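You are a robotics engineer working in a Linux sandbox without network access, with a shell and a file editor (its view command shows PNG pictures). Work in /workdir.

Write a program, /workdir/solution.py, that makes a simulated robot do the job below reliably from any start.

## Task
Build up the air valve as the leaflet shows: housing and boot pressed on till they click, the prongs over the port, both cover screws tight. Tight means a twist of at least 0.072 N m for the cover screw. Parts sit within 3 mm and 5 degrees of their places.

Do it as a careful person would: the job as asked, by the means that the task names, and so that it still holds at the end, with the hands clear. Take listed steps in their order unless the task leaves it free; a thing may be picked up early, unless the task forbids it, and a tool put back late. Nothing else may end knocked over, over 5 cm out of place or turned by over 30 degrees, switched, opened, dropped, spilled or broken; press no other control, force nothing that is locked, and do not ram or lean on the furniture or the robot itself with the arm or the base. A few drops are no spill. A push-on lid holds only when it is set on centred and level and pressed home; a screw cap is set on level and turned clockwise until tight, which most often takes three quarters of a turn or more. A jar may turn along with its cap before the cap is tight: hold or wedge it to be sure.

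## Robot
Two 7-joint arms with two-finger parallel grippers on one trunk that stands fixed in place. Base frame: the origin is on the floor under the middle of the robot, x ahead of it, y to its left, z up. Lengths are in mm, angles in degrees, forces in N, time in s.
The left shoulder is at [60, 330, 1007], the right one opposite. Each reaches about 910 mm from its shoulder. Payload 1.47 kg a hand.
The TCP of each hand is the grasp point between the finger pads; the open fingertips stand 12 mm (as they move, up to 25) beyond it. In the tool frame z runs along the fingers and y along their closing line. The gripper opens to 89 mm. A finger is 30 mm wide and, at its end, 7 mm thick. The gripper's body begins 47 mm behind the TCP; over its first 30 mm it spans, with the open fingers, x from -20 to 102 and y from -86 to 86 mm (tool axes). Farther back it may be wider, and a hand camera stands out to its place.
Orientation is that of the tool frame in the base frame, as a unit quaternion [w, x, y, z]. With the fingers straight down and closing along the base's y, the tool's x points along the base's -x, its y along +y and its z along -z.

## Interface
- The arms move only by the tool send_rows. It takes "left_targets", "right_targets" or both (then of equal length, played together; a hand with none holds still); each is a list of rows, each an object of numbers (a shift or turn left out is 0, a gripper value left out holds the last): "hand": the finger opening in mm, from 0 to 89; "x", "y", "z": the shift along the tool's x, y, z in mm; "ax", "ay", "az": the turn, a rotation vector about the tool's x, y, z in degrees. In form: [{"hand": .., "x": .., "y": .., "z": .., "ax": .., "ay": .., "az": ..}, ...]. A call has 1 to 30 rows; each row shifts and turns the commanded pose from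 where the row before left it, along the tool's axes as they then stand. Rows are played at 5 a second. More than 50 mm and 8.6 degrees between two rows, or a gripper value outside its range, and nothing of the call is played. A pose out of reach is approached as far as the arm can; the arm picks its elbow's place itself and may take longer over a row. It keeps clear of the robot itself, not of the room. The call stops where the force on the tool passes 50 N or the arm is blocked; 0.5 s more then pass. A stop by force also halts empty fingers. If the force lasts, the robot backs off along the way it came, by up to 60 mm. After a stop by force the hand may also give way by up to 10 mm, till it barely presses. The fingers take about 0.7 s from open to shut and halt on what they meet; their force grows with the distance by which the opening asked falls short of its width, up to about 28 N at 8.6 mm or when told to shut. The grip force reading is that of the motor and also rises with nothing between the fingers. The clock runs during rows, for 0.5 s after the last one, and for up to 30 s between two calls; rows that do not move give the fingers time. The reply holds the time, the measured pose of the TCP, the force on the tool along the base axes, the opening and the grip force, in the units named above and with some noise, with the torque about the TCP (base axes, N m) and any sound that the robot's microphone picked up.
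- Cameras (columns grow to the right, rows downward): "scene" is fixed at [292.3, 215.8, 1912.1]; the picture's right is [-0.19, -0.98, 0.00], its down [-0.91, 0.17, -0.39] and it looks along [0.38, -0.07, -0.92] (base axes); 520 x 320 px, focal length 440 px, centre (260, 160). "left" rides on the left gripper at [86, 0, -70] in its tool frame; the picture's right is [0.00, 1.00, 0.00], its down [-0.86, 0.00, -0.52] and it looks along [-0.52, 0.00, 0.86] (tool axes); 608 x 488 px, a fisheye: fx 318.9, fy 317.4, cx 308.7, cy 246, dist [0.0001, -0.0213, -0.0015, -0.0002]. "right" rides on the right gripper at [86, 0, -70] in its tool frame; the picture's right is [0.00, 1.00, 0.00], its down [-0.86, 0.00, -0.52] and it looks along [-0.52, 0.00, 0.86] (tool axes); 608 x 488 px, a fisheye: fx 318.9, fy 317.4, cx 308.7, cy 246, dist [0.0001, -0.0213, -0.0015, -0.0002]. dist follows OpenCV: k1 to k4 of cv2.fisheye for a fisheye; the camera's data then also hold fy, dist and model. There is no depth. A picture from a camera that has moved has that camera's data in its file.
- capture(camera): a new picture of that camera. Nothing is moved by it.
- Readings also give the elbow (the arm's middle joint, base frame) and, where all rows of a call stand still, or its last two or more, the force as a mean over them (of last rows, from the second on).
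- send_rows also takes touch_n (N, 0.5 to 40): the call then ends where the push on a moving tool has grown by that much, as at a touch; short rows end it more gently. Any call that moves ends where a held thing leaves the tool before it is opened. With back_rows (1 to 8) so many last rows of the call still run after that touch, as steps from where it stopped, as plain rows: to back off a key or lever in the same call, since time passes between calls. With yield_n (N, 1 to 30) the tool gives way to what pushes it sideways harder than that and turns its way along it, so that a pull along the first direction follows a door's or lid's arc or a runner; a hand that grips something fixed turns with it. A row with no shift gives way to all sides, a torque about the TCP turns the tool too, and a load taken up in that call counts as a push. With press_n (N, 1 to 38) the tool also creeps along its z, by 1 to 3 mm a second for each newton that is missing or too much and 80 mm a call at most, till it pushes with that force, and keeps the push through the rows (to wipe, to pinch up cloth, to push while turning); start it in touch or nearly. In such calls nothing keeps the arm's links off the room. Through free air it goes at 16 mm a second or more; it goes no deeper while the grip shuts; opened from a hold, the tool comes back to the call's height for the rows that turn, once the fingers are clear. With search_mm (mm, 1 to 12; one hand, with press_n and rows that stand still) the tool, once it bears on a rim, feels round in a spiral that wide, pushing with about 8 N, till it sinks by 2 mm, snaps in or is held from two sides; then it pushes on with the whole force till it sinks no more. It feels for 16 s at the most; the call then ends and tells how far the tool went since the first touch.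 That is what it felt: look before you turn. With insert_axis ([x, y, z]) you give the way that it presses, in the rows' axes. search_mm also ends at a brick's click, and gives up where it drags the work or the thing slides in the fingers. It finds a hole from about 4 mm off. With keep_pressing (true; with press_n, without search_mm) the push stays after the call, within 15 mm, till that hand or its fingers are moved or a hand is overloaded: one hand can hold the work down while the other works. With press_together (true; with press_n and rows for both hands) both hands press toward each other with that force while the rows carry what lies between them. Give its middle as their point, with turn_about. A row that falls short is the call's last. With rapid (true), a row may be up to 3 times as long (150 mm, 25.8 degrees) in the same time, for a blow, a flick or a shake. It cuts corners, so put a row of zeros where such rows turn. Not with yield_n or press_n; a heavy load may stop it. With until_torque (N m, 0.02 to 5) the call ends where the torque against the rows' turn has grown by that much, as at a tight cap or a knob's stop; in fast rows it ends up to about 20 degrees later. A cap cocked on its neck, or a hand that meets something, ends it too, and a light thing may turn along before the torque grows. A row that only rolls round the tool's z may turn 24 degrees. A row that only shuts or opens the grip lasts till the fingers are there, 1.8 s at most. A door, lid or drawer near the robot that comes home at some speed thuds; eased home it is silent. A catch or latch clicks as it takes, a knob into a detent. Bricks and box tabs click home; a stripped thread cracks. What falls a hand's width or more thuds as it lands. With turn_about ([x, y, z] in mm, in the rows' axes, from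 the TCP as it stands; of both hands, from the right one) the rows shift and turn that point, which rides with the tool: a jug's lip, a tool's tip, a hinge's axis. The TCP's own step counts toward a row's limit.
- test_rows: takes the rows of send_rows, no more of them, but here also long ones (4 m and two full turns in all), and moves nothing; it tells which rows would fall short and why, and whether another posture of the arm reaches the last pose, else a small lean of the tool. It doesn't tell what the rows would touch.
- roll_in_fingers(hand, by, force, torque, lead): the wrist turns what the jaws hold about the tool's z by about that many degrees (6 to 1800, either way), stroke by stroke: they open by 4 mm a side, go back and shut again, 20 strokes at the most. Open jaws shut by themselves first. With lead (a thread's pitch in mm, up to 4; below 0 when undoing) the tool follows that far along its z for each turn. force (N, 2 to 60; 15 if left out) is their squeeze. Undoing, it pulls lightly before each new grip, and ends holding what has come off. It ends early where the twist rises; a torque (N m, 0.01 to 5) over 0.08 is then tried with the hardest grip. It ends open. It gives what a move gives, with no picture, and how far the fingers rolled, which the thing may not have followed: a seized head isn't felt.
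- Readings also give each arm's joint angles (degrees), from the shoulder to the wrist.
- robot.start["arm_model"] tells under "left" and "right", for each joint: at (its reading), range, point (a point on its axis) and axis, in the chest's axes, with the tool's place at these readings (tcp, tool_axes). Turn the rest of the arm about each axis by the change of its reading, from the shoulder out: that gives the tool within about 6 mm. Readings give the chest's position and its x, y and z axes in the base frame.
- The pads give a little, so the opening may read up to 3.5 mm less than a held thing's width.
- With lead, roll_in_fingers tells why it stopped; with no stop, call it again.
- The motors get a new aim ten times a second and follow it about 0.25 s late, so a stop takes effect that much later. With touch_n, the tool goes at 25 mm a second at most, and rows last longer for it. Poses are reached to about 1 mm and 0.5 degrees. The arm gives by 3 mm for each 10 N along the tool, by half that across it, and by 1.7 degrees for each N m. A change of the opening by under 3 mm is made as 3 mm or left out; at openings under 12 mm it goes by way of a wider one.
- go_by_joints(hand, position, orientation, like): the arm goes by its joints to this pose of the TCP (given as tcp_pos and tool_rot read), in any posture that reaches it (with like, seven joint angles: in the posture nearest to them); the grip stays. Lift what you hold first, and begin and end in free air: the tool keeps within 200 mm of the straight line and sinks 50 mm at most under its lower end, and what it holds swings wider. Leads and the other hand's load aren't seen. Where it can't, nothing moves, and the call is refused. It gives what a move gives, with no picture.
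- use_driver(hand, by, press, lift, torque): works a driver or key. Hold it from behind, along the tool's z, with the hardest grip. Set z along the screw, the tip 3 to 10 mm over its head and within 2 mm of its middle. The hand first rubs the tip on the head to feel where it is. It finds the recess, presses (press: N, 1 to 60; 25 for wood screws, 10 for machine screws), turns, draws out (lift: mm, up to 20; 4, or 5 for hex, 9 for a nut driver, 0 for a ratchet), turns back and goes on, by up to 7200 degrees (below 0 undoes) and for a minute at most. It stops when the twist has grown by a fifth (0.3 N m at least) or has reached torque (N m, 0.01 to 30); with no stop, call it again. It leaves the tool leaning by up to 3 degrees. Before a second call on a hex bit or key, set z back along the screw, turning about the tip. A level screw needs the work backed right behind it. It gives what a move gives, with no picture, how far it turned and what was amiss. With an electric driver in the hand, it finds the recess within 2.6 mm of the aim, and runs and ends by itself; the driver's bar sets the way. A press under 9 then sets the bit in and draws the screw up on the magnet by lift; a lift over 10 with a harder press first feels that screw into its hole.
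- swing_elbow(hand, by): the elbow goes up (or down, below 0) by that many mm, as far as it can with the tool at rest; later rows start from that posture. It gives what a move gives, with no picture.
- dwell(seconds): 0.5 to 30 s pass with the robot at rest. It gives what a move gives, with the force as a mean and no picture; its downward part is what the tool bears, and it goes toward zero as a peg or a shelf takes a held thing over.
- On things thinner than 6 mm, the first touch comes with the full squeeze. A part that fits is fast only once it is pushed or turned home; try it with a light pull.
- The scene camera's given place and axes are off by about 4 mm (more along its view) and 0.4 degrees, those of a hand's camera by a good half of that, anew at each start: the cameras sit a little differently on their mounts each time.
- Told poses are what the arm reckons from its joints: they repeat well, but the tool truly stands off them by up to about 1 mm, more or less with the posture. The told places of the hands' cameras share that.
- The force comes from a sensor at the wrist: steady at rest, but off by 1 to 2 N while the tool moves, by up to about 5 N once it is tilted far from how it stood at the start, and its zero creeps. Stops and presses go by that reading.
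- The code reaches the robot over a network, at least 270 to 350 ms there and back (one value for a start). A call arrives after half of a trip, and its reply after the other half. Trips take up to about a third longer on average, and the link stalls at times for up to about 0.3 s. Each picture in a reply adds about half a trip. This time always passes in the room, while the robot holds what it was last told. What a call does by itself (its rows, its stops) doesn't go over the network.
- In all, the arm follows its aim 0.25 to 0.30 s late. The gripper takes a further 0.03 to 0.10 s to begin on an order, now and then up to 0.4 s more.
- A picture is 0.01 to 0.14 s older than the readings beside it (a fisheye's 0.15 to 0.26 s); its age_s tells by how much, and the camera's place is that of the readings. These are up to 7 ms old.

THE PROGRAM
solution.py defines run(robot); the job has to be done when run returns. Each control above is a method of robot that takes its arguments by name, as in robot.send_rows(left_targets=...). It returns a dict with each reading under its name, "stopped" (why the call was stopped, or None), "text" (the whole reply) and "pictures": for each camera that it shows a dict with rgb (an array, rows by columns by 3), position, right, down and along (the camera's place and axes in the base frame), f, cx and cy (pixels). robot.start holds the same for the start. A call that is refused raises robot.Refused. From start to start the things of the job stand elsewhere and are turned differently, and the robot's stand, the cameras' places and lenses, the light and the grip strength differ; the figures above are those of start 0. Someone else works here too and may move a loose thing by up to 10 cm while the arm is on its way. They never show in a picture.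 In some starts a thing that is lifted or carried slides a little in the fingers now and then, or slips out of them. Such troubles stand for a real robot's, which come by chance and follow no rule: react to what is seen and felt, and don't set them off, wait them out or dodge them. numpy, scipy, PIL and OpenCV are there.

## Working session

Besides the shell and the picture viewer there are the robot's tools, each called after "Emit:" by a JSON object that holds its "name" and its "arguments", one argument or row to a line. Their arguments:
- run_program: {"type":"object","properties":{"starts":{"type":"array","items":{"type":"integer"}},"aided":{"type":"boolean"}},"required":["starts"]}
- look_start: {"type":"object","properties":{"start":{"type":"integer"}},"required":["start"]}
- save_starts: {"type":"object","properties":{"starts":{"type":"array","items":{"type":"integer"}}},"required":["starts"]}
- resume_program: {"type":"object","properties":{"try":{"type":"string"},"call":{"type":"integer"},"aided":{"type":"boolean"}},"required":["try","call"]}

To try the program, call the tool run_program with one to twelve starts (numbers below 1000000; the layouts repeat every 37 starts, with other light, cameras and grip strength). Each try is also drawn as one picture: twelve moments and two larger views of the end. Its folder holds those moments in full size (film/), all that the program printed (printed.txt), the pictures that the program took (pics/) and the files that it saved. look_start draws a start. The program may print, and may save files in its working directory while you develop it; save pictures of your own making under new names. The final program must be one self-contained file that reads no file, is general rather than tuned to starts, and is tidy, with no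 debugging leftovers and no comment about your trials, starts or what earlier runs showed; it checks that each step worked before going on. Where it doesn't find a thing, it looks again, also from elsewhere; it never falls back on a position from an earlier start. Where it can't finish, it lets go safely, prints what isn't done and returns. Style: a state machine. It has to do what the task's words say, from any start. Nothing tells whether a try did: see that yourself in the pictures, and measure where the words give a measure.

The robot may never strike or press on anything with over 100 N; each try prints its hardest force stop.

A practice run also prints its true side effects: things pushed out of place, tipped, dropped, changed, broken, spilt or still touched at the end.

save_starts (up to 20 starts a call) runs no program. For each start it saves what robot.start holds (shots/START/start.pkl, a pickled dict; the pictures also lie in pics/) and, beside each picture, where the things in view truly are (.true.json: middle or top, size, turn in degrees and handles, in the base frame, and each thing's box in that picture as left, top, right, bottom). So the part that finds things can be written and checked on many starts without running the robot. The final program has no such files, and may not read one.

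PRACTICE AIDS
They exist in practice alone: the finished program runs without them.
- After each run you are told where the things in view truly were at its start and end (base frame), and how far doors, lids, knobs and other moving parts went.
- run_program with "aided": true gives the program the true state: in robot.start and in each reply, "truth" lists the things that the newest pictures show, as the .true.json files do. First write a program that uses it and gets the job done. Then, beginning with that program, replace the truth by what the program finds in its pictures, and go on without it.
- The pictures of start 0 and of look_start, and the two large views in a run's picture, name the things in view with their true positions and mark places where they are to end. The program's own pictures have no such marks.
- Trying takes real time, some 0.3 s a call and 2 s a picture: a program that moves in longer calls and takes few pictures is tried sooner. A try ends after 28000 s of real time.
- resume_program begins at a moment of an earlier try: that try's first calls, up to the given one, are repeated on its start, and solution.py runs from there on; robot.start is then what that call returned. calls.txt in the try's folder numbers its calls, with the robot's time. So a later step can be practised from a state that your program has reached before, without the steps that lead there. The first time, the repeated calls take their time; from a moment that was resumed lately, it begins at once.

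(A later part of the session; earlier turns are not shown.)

```bash
cd /workdir; cat src/a_geometry.py src/b1_shapes.py src/b2_models.py
```

```text
"""Builds up the air valve shown on the leaflet.

Every part is found by fitting its outline to pictures of the hand cameras. Grasps are planned
against a height map of the bench. A state machine takes each part through find, pick, fit and
verify, and goes back to looking whenever a check fails.

Lengths are in mm and angles in degrees; poses are 4 x 4 matrices in the base frame.
"""
import contextlib
import copy
import functools
import itertools
from dataclasses import dataclass, field, replace
from enum import Enum, auto

import cv2
import numpy as np
from scipy import fft, ndimage
from scipy.spatial.transform import Rotation

# ------------------------------------------------------------------------------------ geometry

UP = np.array([0.0, 0.0, 1.0])


class Trouble(Exception):
    """A step did not go as planned."""


def unit(v):
    v = np.asarray(v, float)
    return v / (np.linalg.norm(v, axis=-1, keepdims=True) + 1e-12)


def turn(vector):
    return Rotation.from_rotvec(np.asarray(vector, float), degrees=True).as_matrix()


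def turn_of(matrix):
    return Rotation.from_matrix(matrix[:3, :3]).as_rotvec(degrees=True)


def swing(a, b):
    """The shortest rotation that takes direction a to direction b."""
    axis = np.cross(a, b)
    if np.linalg.norm(axis) < 1e-9:
        axis = np.cross(a, [0.6, 0.8, 0.0])
    return turn(unit(axis) * angle(a, b))


def angle(a, b):
    return float(np.degrees(np.arccos(np.clip(unit(a) @ unit(b), -1, 1))))


def wrap(degrees):
    return (degrees + 180) % 360 - 180


def heading(degrees):
    return np.array([np.cos(np.radians(degrees)), np.sin(np.radians(degrees)), 0.0])


def bearing(v):
    return float(np.degrees(np.arctan2(v[1], v[0])))


def pose(position=(0, 0, 0), rotation=None):
    matrix = np.eye(4)
    matrix[:3, 3] = position
    if rotation is not None:
        matrix[:3, :3] = rotation[:3, :3]
    return matrix


def inverse(matrix):
    return pose(-matrix[:3, :3].T @ matrix[:3, 3], matrix[:3, :3].T)


def apply(matrix, points):
    return np.asarray(points, float) @ matrix[:3, :3].T + matrix[:3, 3]


def shifted(matrix, by):
    return pose(matrix[:3, 3] + by, matrix)


def raised(matrix, by):
    return shifted(matrix, by * UP)


def turned(matrix, vector, about):
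    """The pose after a rotation about a point of the base frame."""
    rotation = turn(vector)
    return pose(about + rotation @ (matrix[:3, 3] - about), rotation @ matrix[:3, :3])


def tilt_of(matrix):
    return angle(matrix[:3, 2], UP)


def span(low, high, step):
    return np.linspace(low, high, max(2, int(np.ceil(abs(high - low) / step)) + 1))


def lattice(*axes):
    return np.stack(np.meshgrid(*axes, indexing="ij"), -1).reshape(-1, len(axes))



# -------------------------------------------------------------------------------------- shapes


def circle(radius, centre=(0, 0), step=2.5):
    t = np.linspace(0, 2 * np.pi, max(12, int(2 * np.pi * radius / step)), endpoint=False)
    return np.column_stack([np.cos(t), np.sin(t)]) * radius + centre


def mirrored(half):
    half = np.array(half, float)
    return np.vstack([half, half[::-1] * [1, -1]])


def rectangle(x0, x1, y0, y1):
    return np.array([(x0, y0), (x1, y0), (x1, y1), (x0, y1)], float)


def tube(outer, inner, height):
    return [(inner, 0), (outer, 0), (outer, height), (inner, height)]


def walk(outline, step):
    """Points along a closed outline, with the direction of the outline at each."""
    points, directions = [], []
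    for a, b in zip(outline, np.roll(outline, -1, 0)):
        count = max(1, int(round(np.linalg.norm(b - a) / step)))
        points.append(a + (np.arange(count)[:, None] + 0.5) / count * (b - a))
        directions.append(np.tile(unit(b - a), (count, 1)))
    return np.vstack(points), np.vstack(directions)


def at_height(points, z):
    return np.column_stack([points, np.broadcast_to(z, len(points))])


class Region:
    """The signed distance to a flat outline with holes."""

    def __init__(self, outline, holes=()):
        self.step = max(0.2, np.ptp(outline, axis=0).max() / 600)
        self.origin = outline.min(0) - 8
        size = ((np.ptp(outline, axis=0) + 16) / self.step).astype(int)
        mask = np.zeros(size, np.uint8)
        for loop, value in [(outline, 1)] + [(hole, 0) for hole in holes]:
            cells = np.round((loop - self.origin) / self.step * 16).astype(np.int32)
            cv2.fillPoly(mask, [cells[:, ::-1].copy()], value, shift=4)
        outside, inside = (ndimage.distance_transform_edt(m) for m in (1 - mask, mask))
        self.grid = np.where(mask, 1 - inside, outside).astype(np.float32) * self.step

    def __call__(self, a, b):
        i, j = (np.clip((v - origin) / self.step + 0.5, 0, size - 1).astype(int)
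                for v, origin, size in zip((a, b), self.origin, self.grid.shape))
        return self.grid[i, j]


class Shape:
    """A solid made of a profile (radius, height) turned about z, and of flat plates.

    A plate is (outline, holes, bottom, top). The profile runs anticlockwise.
    """

    def __init__(self, profile=(), plates=(), step=2.0):
        self.profile, self.step = np.array(profile, float).reshape(-1, 2), step
        self.round = not plates
        self.section = None
        self.plates = [(Region(outline, holes), low, high) for outline, holes, low, high in plates]
        edges, skin = [], []
        if len(profile):
            radii = np.where(self.profile[:, 0] > 0, self.profile[:, 0], -9)
            self.section = Region(np.column_stack([radii, self.profile[:, 1]]))
            sides = unit(np.roll(self.profile, -1, 0) - self.profile)
            self.normals = sides[:, ::-1] * [1, -1]
            for i, (radius, z) in enumerate(self.profile):
                if radius > 0:
                    out = unit(circle(radius, step=step))
                    faces = [at_height(out * n[0], n[1]) for n in self.normals[[i - 1, i]]]
                    edges.append([at_height(out * radius, z),
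                                  at_height(out[:, ::-1] * [-1, 1], 0), *faces])
            skin += [at_height(circle(radius, step=step), z)
                     for radius, z in np.vstack([walk(self.profile, step)[0], self.profile])]
        for (outline, holes, low, high), (region, _, _) in zip(plates, self.plates):
            for loop in (outline, *holes):
                points, along = walk(loop, step)
                across = at_height(along[:, ::-1] * [1, -1], 0)
                for z, face in {low: -UP, high: UP}.items():
                    edges.append([at_height(points, z), at_height(along, 0), across,
                                  np.tile(face, (len(points), 1))])
                skin += [at_height(points, z) for z in span(low, high, step)]
            inner = lattice(*(span(a, b, step) for a, b in zip(outline.min(0), outline.max(0))))
            skin += [at_height(inner[region(*inner.T) < 0], z) for z in (low, high)]
        skin = np.vstack(skin)
        self.skin = skin[self.distance(skin) > -0.6]
        self.centre = (self.skin.min(0) + self.skin.max(0)) / 2
        self.radius = np.linalg.norm(self.skin - self.centre, axis=1).max()
        self.height = self.skin[:, 2].max()
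        edges = [np.vstack(column) for column in zip(*edges)]
        creased = np.sum(edges[2] * edges[3], 1) < 0.8
        real = self.stands_out(*edges[:3]) | ~creased
        self.edges, self.creased = [column[real] for column in edges], creased[real]

    def distance(self, points):
        x, y, z = np.moveaxis(points, -1, 0)
        distance = self.section(np.hypot(x, y), z) if self.section else np.inf
        for region, low, high in self.plates:
            distance = np.minimum(distance,
                                  np.maximum(region(x, y), np.maximum(low - z, z - high)))
        return distance

    def stands_out(self, points, tangents, normals):
        """Which edges are not buried in the solid or flush with one of its faces."""
        a, b = 0.9 * unit(circle(4, step=0.6) + 0.01).T[:, :, None, None]
        around = points + a * normals + b * np.cross(tangents, normals)
        inside = (self.distance(around) <= 0.05).mean(0)
        return (abs(inside - 0.5) > 0.09) & (inside < 0.92)

    def outline(self, eye):
        """Points and directions of all lines that can show as edges from this place."""
        points, tangents, first, second = self.edges
        sight = eye - points
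        shown = self.creased | (np.sum(first * sight, 1) * np.sum(second * sight, 1) < 0)
        points, tangents = [points[shown]], [tangents[shown]]
        for i, (a, b) in enumerate(zip(self.profile, np.roll(self.profile, -1, 0))):
            outward, upward = self.normals[i]
            if outward < 0.3 or np.linalg.norm(b - a) < 1.9:
                continue
            cosine = (a[0] - upward * (eye[2] - a[1]) / outward) / (np.hypot(*eye[:2]) + 1e-6)
            if abs(cosine) < 1:
                line = walk(np.array([a, b]), 0.75 * self.step)[0]
                line = line[:len(line) // 2]
                for side in (1, -1):
                    out = heading(bearing(eye) + side * np.degrees(np.arccos(cosine)))
                    points.append(line[:, :1] * out + line[:, 1:] * UP)
                    tangents.append(np.tile(unit((b - a) @ [out, UP]), (len(line), 1)))
        return np.vstack(points), np.vstack(tangents)

    def hides(self, points, eye):
        """Which points lie behind the solid; both are given in the shape's frame."""
        sight = unit(eye - points)
        middle = np.sum((self.centre - points) * sight, 1)
        miss = np.sum((points + middle[:, None] * sight - self.centre) ** 2, 1)
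        near = np.flatnonzero((miss < self.radius ** 2) & (middle > -self.radius))
        hidden = np.zeros(len(points), bool)
        travel = np.maximum(middle[near] - self.radius, 0.8)
        while len(near):
            distance = self.distance(points[near] + travel[:, None] * sight[near])
            hidden[near[distance < -0.25]] = True
            travel = travel + np.maximum(distance, 1.0)
            going = (distance >= -0.25) & (travel < middle[near] + self.radius)
            near, travel = near[going], travel[going]
        return hidden


def spring(outer, inner, height):
    """A coil spring; its end coils taper, so its edges show a little short of its ends."""
    shape = Shape([(inner + 0.8, 1), (outer - 0.8, 1), (outer, 2.8), (outer, height - 2.8),
                   (outer - 0.8, height - 1), (inner + 0.8, height - 1), (inner, height - 2.8),
                   (inner, 2.8)])
    ends = [at_height(circle((outer + inner) / 2), z) for z in (0, height)]
    shape.skin, shape.height = np.vstack([shape.skin, *ends]), height
    return shape


SCREW_HOLES = [(2.3, 46.5), (2.3, -46.5)]
QUARTER = np.array([(31.8, 3), (31, 8), (29.9, 14), (29.9, 25.3), (28.5, 28.5), (25.3, 29.9),
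                    (14, 29.9), (8, 31), (3, 31.8)])
FLANGE_OUTLINE = mirrored(np.vstack([QUARTER, QUARTER[::-1] * [-1, 1]]))
FLANGE = Shape(plates=[(FLANGE_OUTLINE, [circle(24.3)]
                        + [circle(1.8, c) for c in lattice(*[[-23.8, 23.8]] * 2)], 0, 0)])
INLET_SPRING = spring(12.1, 9.1, 29.4)
PISTON_SPRING = spring(14.6, 11.3, 34.4)
POPPET = Shape([(0, 0), (8.75, 0), (8.75, 14), (16.1, 14), (15.9, 16.5), (5.8, 16.5), (5.8, 35.3),
                (5, 36.5), (0, 36.5)])
GASKET = Shape(tube(31.9, 24.9, 1.8))
PISTON = Shape([(0, 0), (11, 0), (11, 12), (30.4, 12), (30.4, 22.8), (6.9, 22.8), (6.9, 45.3),
                (0, 45.3)])
BUFFER = Shape(tube(17, 7.5, 13))
RING = Shape(tube(18.9, 7.4, 4.3))
PLUNGER = Shape(tube(6, 0, 37.2), step=1.5)
BOOT = Shape([(12.6, 0), (16.3, 0), (16.3, 10.5), (9.3, 21), (6.1, 21), (6.1, 17), (12.6, 9)])
SCREW = Shape([(0, 0), (1.9, 0), (1.9, 14), (4.2, 14), (4.2, 18), (0, 18)], step=1.0)
HOUSING = Shape(
    [(15.5, 0), (22, 0), (22, 7), (36, 7), (36, 48), (31.6, 48), (31.6, 11), (21.3, 11),
     (21.3, 27.4), (15.5, 27.4)],
    [(mirrored([(49, 7.2), (45.7, 11.5), (40.2, 16.9), (35.6, 24.6), (26.6, 35.1), (24.7, 48.7),
                (21.6, 52.2), (7, 62.2), (2.3, 64), (-2, 62.2), (-17.6, 50.5), (-52.7, 52),
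                (-54.6, 50.2), (-55, 39), (-53, 37.1), (-23.1, 34.3), (-29.6, 28.3),
                (-35.4, 20.6), (-39.2, 12), (-40.8, 4)]),
      [circle(36)] + [circle(2.8, c) for c in SCREW_HOLES], 48.5, 55.4)], step=2.5)
COVER = Shape(
    [(6.4, 0), (35, 0), (35, 4), (23.7, 4.5), (23.7, 21.7), (11.8, 21.7), (11.8, 30.2),
     (6.4, 30.2)],
    [(mirrored([(37.9, 11.6), (29.3, 30.3), (8.1, 57), (-3.5, 57), (-26.8, 32.8), (-39.4, 14.6),
                (-52, 7.3)]),
      [circle(6.4)] + [circle(2.6, c) for c in SCREW_HOLES], 4, 8.4)], step=2.5)

DRIVER = Shape([(0, 0), (2.5, 0), (2.5, 103), (12.5, 103), (13, 125), (16, 165), (16, 194),
                (12, 203), (0, 203)], step=3.0)

# The board with its holders (x, y, radius, bore), and the valve body in the frame of its flange.
HOLDERS = [(50, 300, 17.5, 11.5), (-61, 240, 11, 0), (-62, 174, 9, 0), (-62, 112, 15.5, 9.3),
           (45, 165, 14.5, 0), (-27.5, -130, 10, 2.5), (-27.5, -178, 10, 2.5),
           (0, -252, 12.5, 6.4), (62, -252, 7, 0)]
RAILS = [(-91, -18, 326.5), (-91, -18, 303), (40, 84, -308), (40, 84, -328)]
BOARD = Shape(plates=[(rectangle(-105, 105, -360, 360), [], -12, 0)]
              + [(circle(r, (x, y)), [circle(bore, (x, y))] * (bore > 0), 0, 12)
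                 for x, y, r, bore in HOLDERS]
              + [(rectangle(x0, x1, y - 2.7, y + 2.7), [], 0, 8) for x0, x1, y in RAILS], step=2.5)
BODY = Shape([(0, -50), (29, -50), (29, -1), (22, -1), (22, -14.5), (12.5, -22.5), (12.5, -41.5),
              (0, -41.5)],
             [(FLANGE_OUTLINE, [circle(22.6)], -6, 0),
              (rectangle(-36, 36, -52, 48), [circle(26)], -80, -2.5),
              (rectangle(-66, -30, -18, 18), [], -66, -30),
              (rectangle(-38, 38, -62, 60), [], -97.5, -65),
              (rectangle(-51, 51, -70, 70), [], -97.5, -80),
              (rectangle(-60, 59, -18, 18), [], -97.5, -86),
              (rectangle(-18, 18, -78, 78), [], -97.5, -86)], step=2.5)
LEAFLET = Shape(plates=[(rectangle(0, 297, -210, 210), [], 0, 0)], step=3.0)
LEAFLET_LEAN = turn([0, -62.5, 0])
LEAFLET_STAND = np.vstack([lattice(span(-3, 297, 2), span(-216, 216, 2), [0]), *(
    lattice(span(1.92 * depth, 297, 3), [-216, 216], [-depth]) for depth in range(3, 150, 3))])
TABLE_TOP, BOARD_TOP, RAIL_TOP = 740.0, 752.0, 760.0
FLANGE_ON_BOARD = pose([5, 0, 97.5])
```

```bash
cd /workdir; cat src/b3_parts.py src/d_arm.py src/e_bench.py
```

```text
# --------------------------------------------------------------------------------------- parts

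TIP_GAPS, TIP_LENGTHS = [0, 12, 30, 50, 70, 89], [25.1, 25.8, 25.6, 23.5, 19.5, 12.8]
SCREW_LIES = 80.7           # its tilt on a level surface


def tip_length(gap):
    """How far the fingertips stand beyond the TCP."""
    return float(np.interp(gap, TIP_GAPS, TIP_LENGTHS))


@dataclass(frozen=True)
class Site:
    """A place where the pads can close on a part to fit it, in the part's frame."""
    width: float
    low: float                  # the height that the lowest corner of the pads comes down to
    leans: tuple = (0, 5, 10, 16, 23, 32, 45)       # of the fingers to the part's axis
    offset: tuple = (0, 0)      # for a wall: where it is
    bearings: tuple = ()        # of the pads' faces, where only certain ones will do
    ask: float = 0.0            # the opening asked for; soft parts are not squeezed fully
    skews = ()

    def tools(self, shape):
        """The tool's poses in the part's frame, each with a cost."""
        directions = self.bearings or ([0] if shape.round else range(0, 360, 15))
        for (order, lean), direction, side in itertools.product(enumerate(self.leans), directions,
                                                                (1, -1)):
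            if side > 0 or lean:
                out = heading(direction)
                across = np.cross(UP, out)
                axes = turn(-side * lean * across) @ np.column_stack([out, -across, -UP])
                lead = np.interp(lean, [0, 10, 45], [-13, -6, 0])
                corner = np.append(self.offset, self.low + 3) + side * lead * out
                yield (pose(corner - axes @ [-13 * side, 0, tip_length(self.width) - 3], axes),
                       0.2 * order + 0.3 * (side < 0))


@dataclass(frozen=True)
class Pinch:
    """A point on a part's axis by which it can be moved to a better place, from any side."""
    width: float
    height: float
    depth: float                # how far the pads reach beyond that point
    ask: float = 0.0
    skews: tuple = ()           # a lying screw may be taken askew: the pads turn it as they close

    def tools(self, shape):
        corners = [(side * (16 - inset), cost)
                   for inset, cost in ((self.depth, 0.3), (0.4 * self.depth, 4)) for side in (1, -1)]
        for lean, (across, cost) in itertools.product(range(-180, 180, 5), [(0, 0), *corners]):
            axes = turn([0, lean, 0])
            spot = [across, 0, tip_length(self.width) - self.depth]
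            yield pose(self.height * UP - axes @ spot, axes), cost


@dataclass(eq=False)
class Part:
    """A thing on the bench: how it looks, how it is held, and how it goes into the valve."""
    name: str
    shape: Shape
    colours: tuple
    tilts: tuple                # those at which it may be found
    sharpness: float            # how well its outline shows when it is where the fit says
    solidity: float             # the share of its silhouette that has its colours
    sites: tuple = ()           # of Site and Pinch, the best first
    seat: tuple = (0, 0, 0)     # its foot in the finished valve, in the flange's frame
    leeway: float = 2.0         # how far above its seat it may be let go
    lead_in: float = 25.0       # how far above its seat it begins to meet things
    rests: dict = field(default_factory=lambda: {0: 0})     # tilt when put down: tilt at rest
    reversible: bool = False
    eased: float = 0.0          # the opening while it goes in, where it has to be round for that
    press: Site = None          # where the fingertips press it on till it clicks
    place: np.ndarray = None    # where it was last seen
    fitted: bool = False
    fast: bool = False          # heard to click, or felt to be tight
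    presses: int = 0
    setbacks: int = 0
    ruled_out: list = field(default_factory=list)       # spots where it turned out not to be
    shunned: list = field(default_factory=list)         # tool poses of grasps that failed

    @property
    def cloud(self):
        return apply(self.place, self.shape.skin)


STANDS_OR_LIES = {0: 0, 14: 0, 90: 90}


def screw(hole):
    askew = [Pinch(width, height, 2.8, skews=(*skews, *(-skew for skew in skews)))
             for width, height, skews in ((9.5, 15.5, (4, 8)), (12, 15, (12, 16, 20)),
                                          (16, 14, (25, 30, 35, 40)), (9.5, 8, (4, 8, 12)),
                                          (18.5, 12, (45, 50, 55, 60, 65)),
                                          (19.5, 9, (70, 75, 80, 85, 90)))]
    return Part("cover screw", SCREW, ("steel",), (0, 25, SCREW_LIES, 180), 0.36, 0.55,
                (Site(8.4, 12.3, (SCREW_LIES, 0, 10, 20, 35, 50, 65)), Pinch(8.4, 16, 3.2),
                 Pinch(3.8, 8, 2.6), *askew),
                (*hole, 47), 2.0, 13, dict.fromkeys((SCREW_LIES, 60, 100, 120), SCREW_LIES))


def parts_in_order():
    """The parts in the order of the leaflet."""
    slight = (0, 5, 10, 16, 23)
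    walls = [Site(width, 43.5, (0, 12, 20, 28, 36), tuple(radius * heading(at)[:2]),
                  (at + 90, at + 270))
             for at, radius, width in ((180, 34, 13.6), (221, 34, 13.6), (139, 34, 13.6),
                                       (35, 35.3, 16.2), (-35, 35.3, 16.2))]
    return [
        Part("inlet spring", INLET_SPRING, ("green",), (0, 25, 90), 0.42, 0.8,
             (Site(24.6, 21, (42, 50)), Pinch(24.6, 16, 7)),
             (0, 0, -41.5), 18.0, 46, STANDS_OR_LIES, reversible=True),
        Part("inlet poppet", POPPET, ("rubber", "brass"), (0, 30, 65, 125), 0.55, 0.7,
             (Site(12, 24, (10, 0, 20, 30)), Pinch(12, 29, 5)),
             (0, 0, -25.5), 4.0, 30),
        Part("fibre gasket", GASKET, ("red",), (0, 12), 0.55, 0.7,
             (Site(63.9, -2, slight), Site(63.9, 0.2, (0, 5))),
             (0, 0, 0.3), 3.5, 8, reversible=True),
        Part("piston housing", HOUSING, ("steel",), (0, 12, 24), 0.5, 0.75,
             (Site(13.6, 42.4, (0, 6, 12), (-34, 0), (90, 270)),
              Site(21.8, 42.4, (0, 6, 12), (38.1, 0), (90, 270)), *walls),
             (0, 0, -4.5), 2.4, 24, press=Site(76, HOUSING.height, slight, bearings=(0, 180))),
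        Part("piston spring", PISTON_SPRING, ("red",), (0, 25, 90), 0.42, 0.8,
             (Site(29.9, 23, (5, 0, 10, 16)), Site(29.9, 26, (10, 16)), Pinch(29.9, 19, 7)),
             (0, 0, -7.5), 17.0, 62, STANDS_OR_LIES, reversible=True),
        Part("valve piston", PISTON, ("steel",), (0, 30), 0.6, 0.8,
             (Site(14, 33, (5, 0, 10, 16, 23, 32)),), (0, 0, 15.5), 4.5, 40),
        Part("rubber buffer", BUFFER, ("rubber",), (0, 25, 90), 0.65, 0.8,
             (Site(33, 3, ask=29), Pinch(33, 6.5, 5, ask=29)),
             (0, 0, 39.5), 9.0, 27, {0: 0, 25: 0}, reversible=True, eased=32.5),
        Part("thrust ring", RING, ("brass",), (0, 15), 0.6, 0.8,
             (Site(38, -1.5, slight), Site(38, 0.5, (0, 5, 10))),
             (0, 0, 53.5), 3.5, 13, reversible=True),
        Part("top cover", COVER, ("brown",), (0, 13), 0.47, 0.8,
             (Site(51.3, 10.5, slight),), (0, 0, 46.5), 2.2, 20),
        *map(screw, SCREW_HOLES),
        Part("plunger", PLUNGER, ("steel",), (0, 90), 0.35, 0.4,
             (Site(11.5, 24), Site(11.5, 20, (50, 60, 70, 80, 90)), Pinch(11.5, 18, 4)),
             (0, 0, 61.3), 5.0, 21, {90: 90}, reversible=True),
        Part("dust boot", BOOT, ("rubber",), (0, 30, 90, 125, 180), 0.55, 0.8,
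             (Site(31, 2.5, ask=28), Site(31, 1, (50, 60, 70, 80, 90), ask=28),
              Pinch(31, 5.5, 4.5, ask=28)),
             (0, 0, 68.4), 4.5, 35, {0: 0, 30: 0, 90: 90, 125: 125},
             press=Site(15, BOOT.height, slight))]


def screwdriver():
    return Part("screwdriver", DRIVER, ("brass", "rubber"), (86,), 0.45, 0.6)

# ------------------------------------------------------------------------------------ the arms

FINGERS_DOWN = np.diag([1.0, -1.0, -1.0])       # the camera is on the side away from the robot
UPPER_ARM, FOREARM, FOREARM_BEND, ARM_LENGTH = 297.7, 351.1, 12.75, 646.0
WRIST_BACK, WRIST_SIDE = 246.7, 76.0
ELBOW_UP = [0, -10, 0, 100, 0, 100, 0]
OPEN = 89.0


def dot(a, b):
    return np.sum(a * b, -1, keepdims=True)


def angles(a, b):
    return np.degrees(np.arccos(np.clip(dot(a, b)[..., 0], -1, 1)))


def tool_rotation(direction, twist):
    """Fingers along `direction`, rolled by `twist` from the posture with the camera outward."""
    return swing(-UP, direction) @ turn(twist * UP) @ FINGERS_DOWN


def twist_of(tools):
    across, along = tools[..., :3, 0], tools[..., :3, 2]
    level = across + across[..., 2:] * (along - UP) / (1.0001 - along[..., 2:])
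    return np.degrees(np.arctan2(level[..., 1], level[..., 0]))


class Arm:
    """One arm with its gripper and camera. `tool` is the measured pose, `aim` the commanded one."""

    def __init__(self, robot, name):
        self.robot, self.name = robot, name
        self.side = 1 if name == "left" else -1
        self.shoulder = (np.array(robot.start["chest position"])
                         + robot.start["arm_model"][name]["point"][1])
        self.home = pose([350, 480 * self.side, 1080], FINGERS_DOWN)
        self.mount, self.zoom = np.eye(4), 1.0      # corrections of the camera's told data
        self.read(robot.start)
        self.aim = self.tool

    def read(self, reply):
        w, x, y, z = reply[f"{self.name}_tool_rot"]
        self.tool = pose(reply[f"{self.name}_tcp_pos"],
                         Rotation.from_quat([x, y, z, w]).as_matrix())
        self.gap = reply[f"{self.name}_finger_gap"]
        self.force = np.array(reply[f"{self.name}_ft_force"])
        self.reply = reply

    def outward(self, point):
        return unit((point - self.shoulder) * [1, 1, 0])

    def twist(self, tools):
        """The tool's roll against the posture with the camera straight outward."""
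        outward = self.outward(tools[..., :3, 3])
        return wrap(twist_of(tools) - np.degrees(np.arctan2(outward[..., 1], outward[..., 0])))

    def wrist(self, tools):
        """For tool poses: the hand's root, the wrist joint, and the forearm's direction."""
        along, back = tools[..., :3, 2], tools[..., :3, 3] - WRIST_BACK * tools[..., :3, 2]
        side = -self.outward(back)
        for _ in range(3):
            wrist = back + WRIST_SIDE * side
            stretch = np.linalg.norm(wrist - self.shoulder, axis=-1, keepdims=True)
            cosine = (stretch ** 2 + FOREARM ** 2 - UPPER_ARM ** 2) / (2 * stretch * FOREARM)
            pitch = (np.arcsin((wrist - self.shoulder)[..., 2:] / stretch)
                     - np.arccos(np.clip(cosine, -1, 1)) - np.radians(FOREARM_BEND))
            forearm = np.cos(pitch) * self.outward(wrist) + np.sin(pitch) * UP
            side = -unit(forearm - dot(forearm, along) * along)
        return back, wrist, forearm

    def posture(self, tools):
        """For tool poses: how much farther the arm could stretch, and its three wrist angles."""
        along, (_, wrist, forearm) = tools[..., :3, 2], self.wrist(tools)
        ahead = unit(forearm - dot(forearm, along) * along)
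        below = forearm[..., 2:] * self.outward(wrist) - dot(forearm, self.outward(wrist)) * UP
        return (ARM_LENGTH - np.linalg.norm(wrist - self.shoulder, axis=-1),
                angles(unit(along - dot(along, forearm) * forearm), below),
                angles(forearm, along), angles(tools[..., :3, 0], ahead))

    def effort(self, tools):
        """How awkward tool poses are for this arm; infinite where it cannot take them."""
        slack, roll, bend, spin = self.posture(tools)
        possible = ((slack > 1) & (roll < 130) & (bend > 18) & (bend < 150) & (spin < 158)
                    & (abs(self.twist(tools)) < 162))
        effort = ((spin / 130) ** 2 + (roll / 110) ** 2 + np.clip(1 - slack / 12, 0, 1)
                  + np.clip(2 - bend / 18, 0, 1) + (angles(tools[..., :3, 2], -UP) / 50) ** 2)
        return np.where(possible, effort, np.inf)

    def effort_of_lift(self, tools, by):
        """The effort at these poses or that much higher, whichever is the greater."""
        lift = np.array([np.zeros((4, 4)), pose(by * UP) - np.eye(4)])
        return self.effort(tools + lift[:, None]).max(0)

    def leaned(self, tool, slack=0.0):
        """The pose, leaned outward about the fingertips as far as the arm's length asks."""
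        tips = apply(tool, [0, 0, 25])
        axis = np.cross(self.outward(tips), UP)
        for lean in range(70):
            candidate = turned(tool, lean * axis, tips)
            if self.posture(candidate)[0] >= slack:
                return candidate
        raise Trouble("a place is out of reach")

    def path(self, start, goal, step):
        """Poses from the start to the goal, on a way that keeps the last joint off its stop."""
        first, last = (np.r_[end[:3, 3], turn_of(swing(-UP, end[:3, 2])),
                             bearing(self.outward(end[:3, 3])) + self.twist(end)]
                       for end in (start, goal))
        change = last - first
        count = max(np.linalg.norm(change[:3]) / step,
                    (np.linalg.norm(change[3:6]) + abs(change[6])) / 8)
        return [pose(between[:3], tool_rotation(turn(between[3:6]) @ -UP, between[6]))
                for between in np.linspace(first, last, int(np.ceil(count)) + 1)[1:-1]] + [goal]

    def play(self, poses, gap=None, gap_at=0, **options):
        """Runs through the poses; returns why the arm stopped early, or None."""
        rows, ends, last = [], [], self.aim
        for index, goal in enumerate(poses):
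            change = inverse(last) @ goal
            count = int(max(np.linalg.norm(change[:3, 3]) / 49,
                            np.linalg.norm(turn_of(change)) / 8.5)) + 1
            for left in range(count, 0, -1):
                change = inverse(last) @ goal
                shift, rotation = change[:3, 3] / left, turn_of(change) / left
                rows.append(dict(zip(("x", "y", "z", "ax", "ay", "az"),
                                     map(float, (*shift, *rotation)))))
                last = last @ pose(shift, turn(rotation))
                ends.append(last)
                if gap is not None and index == gap_at and left == count:
                    rows[-1]["hand"] = float(np.clip(gap, 0, OPEN))
        for first in range(0, len(rows), 30):
            reply = self.robot.send_rows(**{f"{self.name}_targets": rows[first:first + 30]},
                                         **options)
            self.read(reply)
            self.aim = ends[first:first + 30][-1]
            drift = inverse(self.aim) @ self.tool
            if reply["stopped"] or "press_n" in options or np.linalg.norm(drift[:3, 3]) > 3:
                self.aim = self.tool
            elif len(rows) > 1:
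                self.aim = self.aim @ pose(0.25 * drift[:3, 3], turn(0.25 * turn_of(drift)))
            if reply["stopped"]:
                return reply["stopped"]
        return None

    def move(self, *goals, gap=None):
        """Moves through free air; the fingers take the opening on the way to the second goal."""
        legs = [[self.leaned(tool, -2.0) for tool in self.path(start, goal, 40)]
                for start, goal in zip([self.aim, *goals], goals)]
        poses = [tool for leg in legs for tool in (*leg, leg[-1])][:-1]
        stopped = self.play(poses, gap, len(legs[0]) if len(legs) > 1 else 0)
        if stopped:
            raise Trouble(f"the {self.name} hand was stopped: {stopped}")
        if np.linalg.norm(self.tool[:3, 3] - poses[-1][:3, 3]) > 6:
            raise Trouble(f"the {self.name} hand fell short")

    def steady(self, goal, tolerance=0.35):
        """Comes down on the goal again till the hand stands exactly over it."""
        for _ in range(4):
            if np.linalg.norm((goal - self.tool)[:2, 3]) < tolerance:
                return
            self.move(raised(goal, 4), goal)

    def feel(self, goal, force=2.5, step=4.0):
        """Moves slowly towards the goal; tells whether something was touched on the way."""
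        return bool(self.play(self.path(self.aim, goal, step), touch_n=force))

    def grip(self, gap):
        self.play([self.aim], gap)
        return self.gap

    def roll(self, by, step=8.0, **options):
        """Turns the hand about its own axis; returns why it stopped early, or None."""
        return self.play([self.aim @ pose(rotation=turn(share * UP))
                          for share in span(0, by, step)[1:]], **options)

    def room_to_roll(self):
        """How far the last joint lets the hand turn: forwards, and (negative) backwards."""
        return self.reply[f"{self.name} joints allow a turn about the tool's z of"]

    def unwind(self):
        """Brings the last joint to the middle of its range."""
        self.roll(sum(self.room_to_roll()) / 2)

    def roll_screw(self, by, torque):
        """Turns a screw between the pads, stroke by stroke; returns why it stopped, or None."""
        self.read(self.robot.roll_in_fingers(hand=self.name, by=by, lead=0.2, torque=torque))
        self.aim = self.tool
        return self.reply["stopped"]

    def rise(self, by, step=20.0):
        """Goes straight up, keeping its orientation as long as the arm's length allows."""
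        stopped = self.play([self.leaned(raised(self.aim, height), -2.0)
                             for height in span(0, by, step)[1:]])
        if stopped:
            raise Trouble(f"the {self.name} hand was stopped: {stopped}")

    def press(self, force):
        """Pushes straight down; tells whether a click was heard."""
        self.play([self.aim] * 8, press_n=force, insert_axis=(-self.aim[2, :3]).tolist())
        return any(sound in self.reply["text"] for sound in ("snap", "click"))

    def park(self):
        """Puts the hand aside, with the elbow up and the last joint in the middle of its range."""
        x, y, z, w = Rotation.from_matrix(self.home[:3, :3]).as_quat()
        try:
            self.read(self.robot.go_by_joints(hand=self.name, position=self.home[:3, 3].tolist(),
                                              orientation=[w, x, y, z], like=ELBOW_UP))
        except self.robot.Refused:
            return False
        self.aim = self.tool
        return True

    def look(self):
        self.play([self.aim])
        return View(self.robot.capture(camera=self.name)["pictures"][self.name], self)

# ----------------------------------------------------------------------------------- the bench

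BENCH = (-186, 180, -520, 520)      # where loose things are looked for, in the board's frame


def disc(radius):
    return cv2.getStructuringElement(cv2.MORPH_ELLIPSE, (2 * radius + 1,) * 2)


class Relief:
    """A height map in cells of 1 mm: the table and the things on it."""

    def __init__(self, board, clouds):
        self.board, self.origin = board, np.round(board[:2, 3]) - [400, 700]
        self.z = np.full((800, 1400), TABLE_TOP, np.float32)
        for cloud in clouds:
            np.maximum.at(self.z, self.cells(cloud), cloud[:, 2].astype(np.float32))
        self.z = cv2.morphologyEx(self.z, cv2.MORPH_CLOSE, np.ones((3, 3), np.uint8))
        self.padded = {0: self.z}

    def cells(self, points):
        return tuple(np.clip(points[..., i] - self.origin[i] + 0.5, 0, size - 1).astype(int)
                     for i, size in enumerate(self.z.shape))

    def height(self, points, margin=0):
        """The greatest height within the margin of each point; with a negative one, the least."""
        if margin not in self.padded:
            spread = cv2.dilate if margin > 0 else cv2.erode
            self.padded[margin] = spread(self.z, disc(abs(margin)))
        return self.padded[margin][self.cells(points)]

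    def clearance(self, places, points, margin):
        """How far the points, carried to each of the poses, stay above everything."""
        world = points @ places[..., :3, :3].swapaxes(-1, -2) + places[..., None, :3, 3]
        return (world[..., 2] - self.height(world, margin)).min(-1)

    def hides(self, points, eye):
        rays = points[:, None] + unit(eye - points)[:, None] * np.r_[2:30:2, 30:170:5][:, None]
        return (self.height(rays) > rays[..., 2] + 1.5).any(1)

    def free_spots(self, radius, count):
        """Level places of the bench with the most room round them, near the robot if possible."""
        level = np.zeros(self.z.shape, np.uint8)
        spots = apply(self.board, lattice(np.arange(BENCH[0] - 30, 70), np.arange(-400, 400), [0]))
        level[self.cells(spots)] = 1
        level[cv2.morphologyEx(self.z, cv2.MORPH_GRADIENT, disc(1)) > 1.5] = 0
        spots = apply(self.board, lattice(span(BENCH[0] + 32, 40, 6), span(-330, 330, 6), [0]))
        room = cv2.distanceTransform(level, cv2.DIST_L2, 5)[self.cells(spots)]
        spots[:, 2] = self.height(spots)
        worth = (np.minimum(room, radius + 25) - 0.1 * (self.height(spots, 60) - TABLE_TOP)
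                 - 0.04 * np.hypot(np.maximum(abs(spots[:, 0] - 520) - 40, 0), 0.4 * spots[:, 1]))
        worth[(room < radius) | (spots[:, 2] > BOARD_TOP + 1.5)] = -np.inf
        chosen = []
        while len(chosen) < count and np.isfinite(worth.max()):
            chosen.append(spots[worth.argmax()])
            worth[np.linalg.norm(spots - chosen[-1], axis=1) < 90] = -np.inf
        return chosen
```

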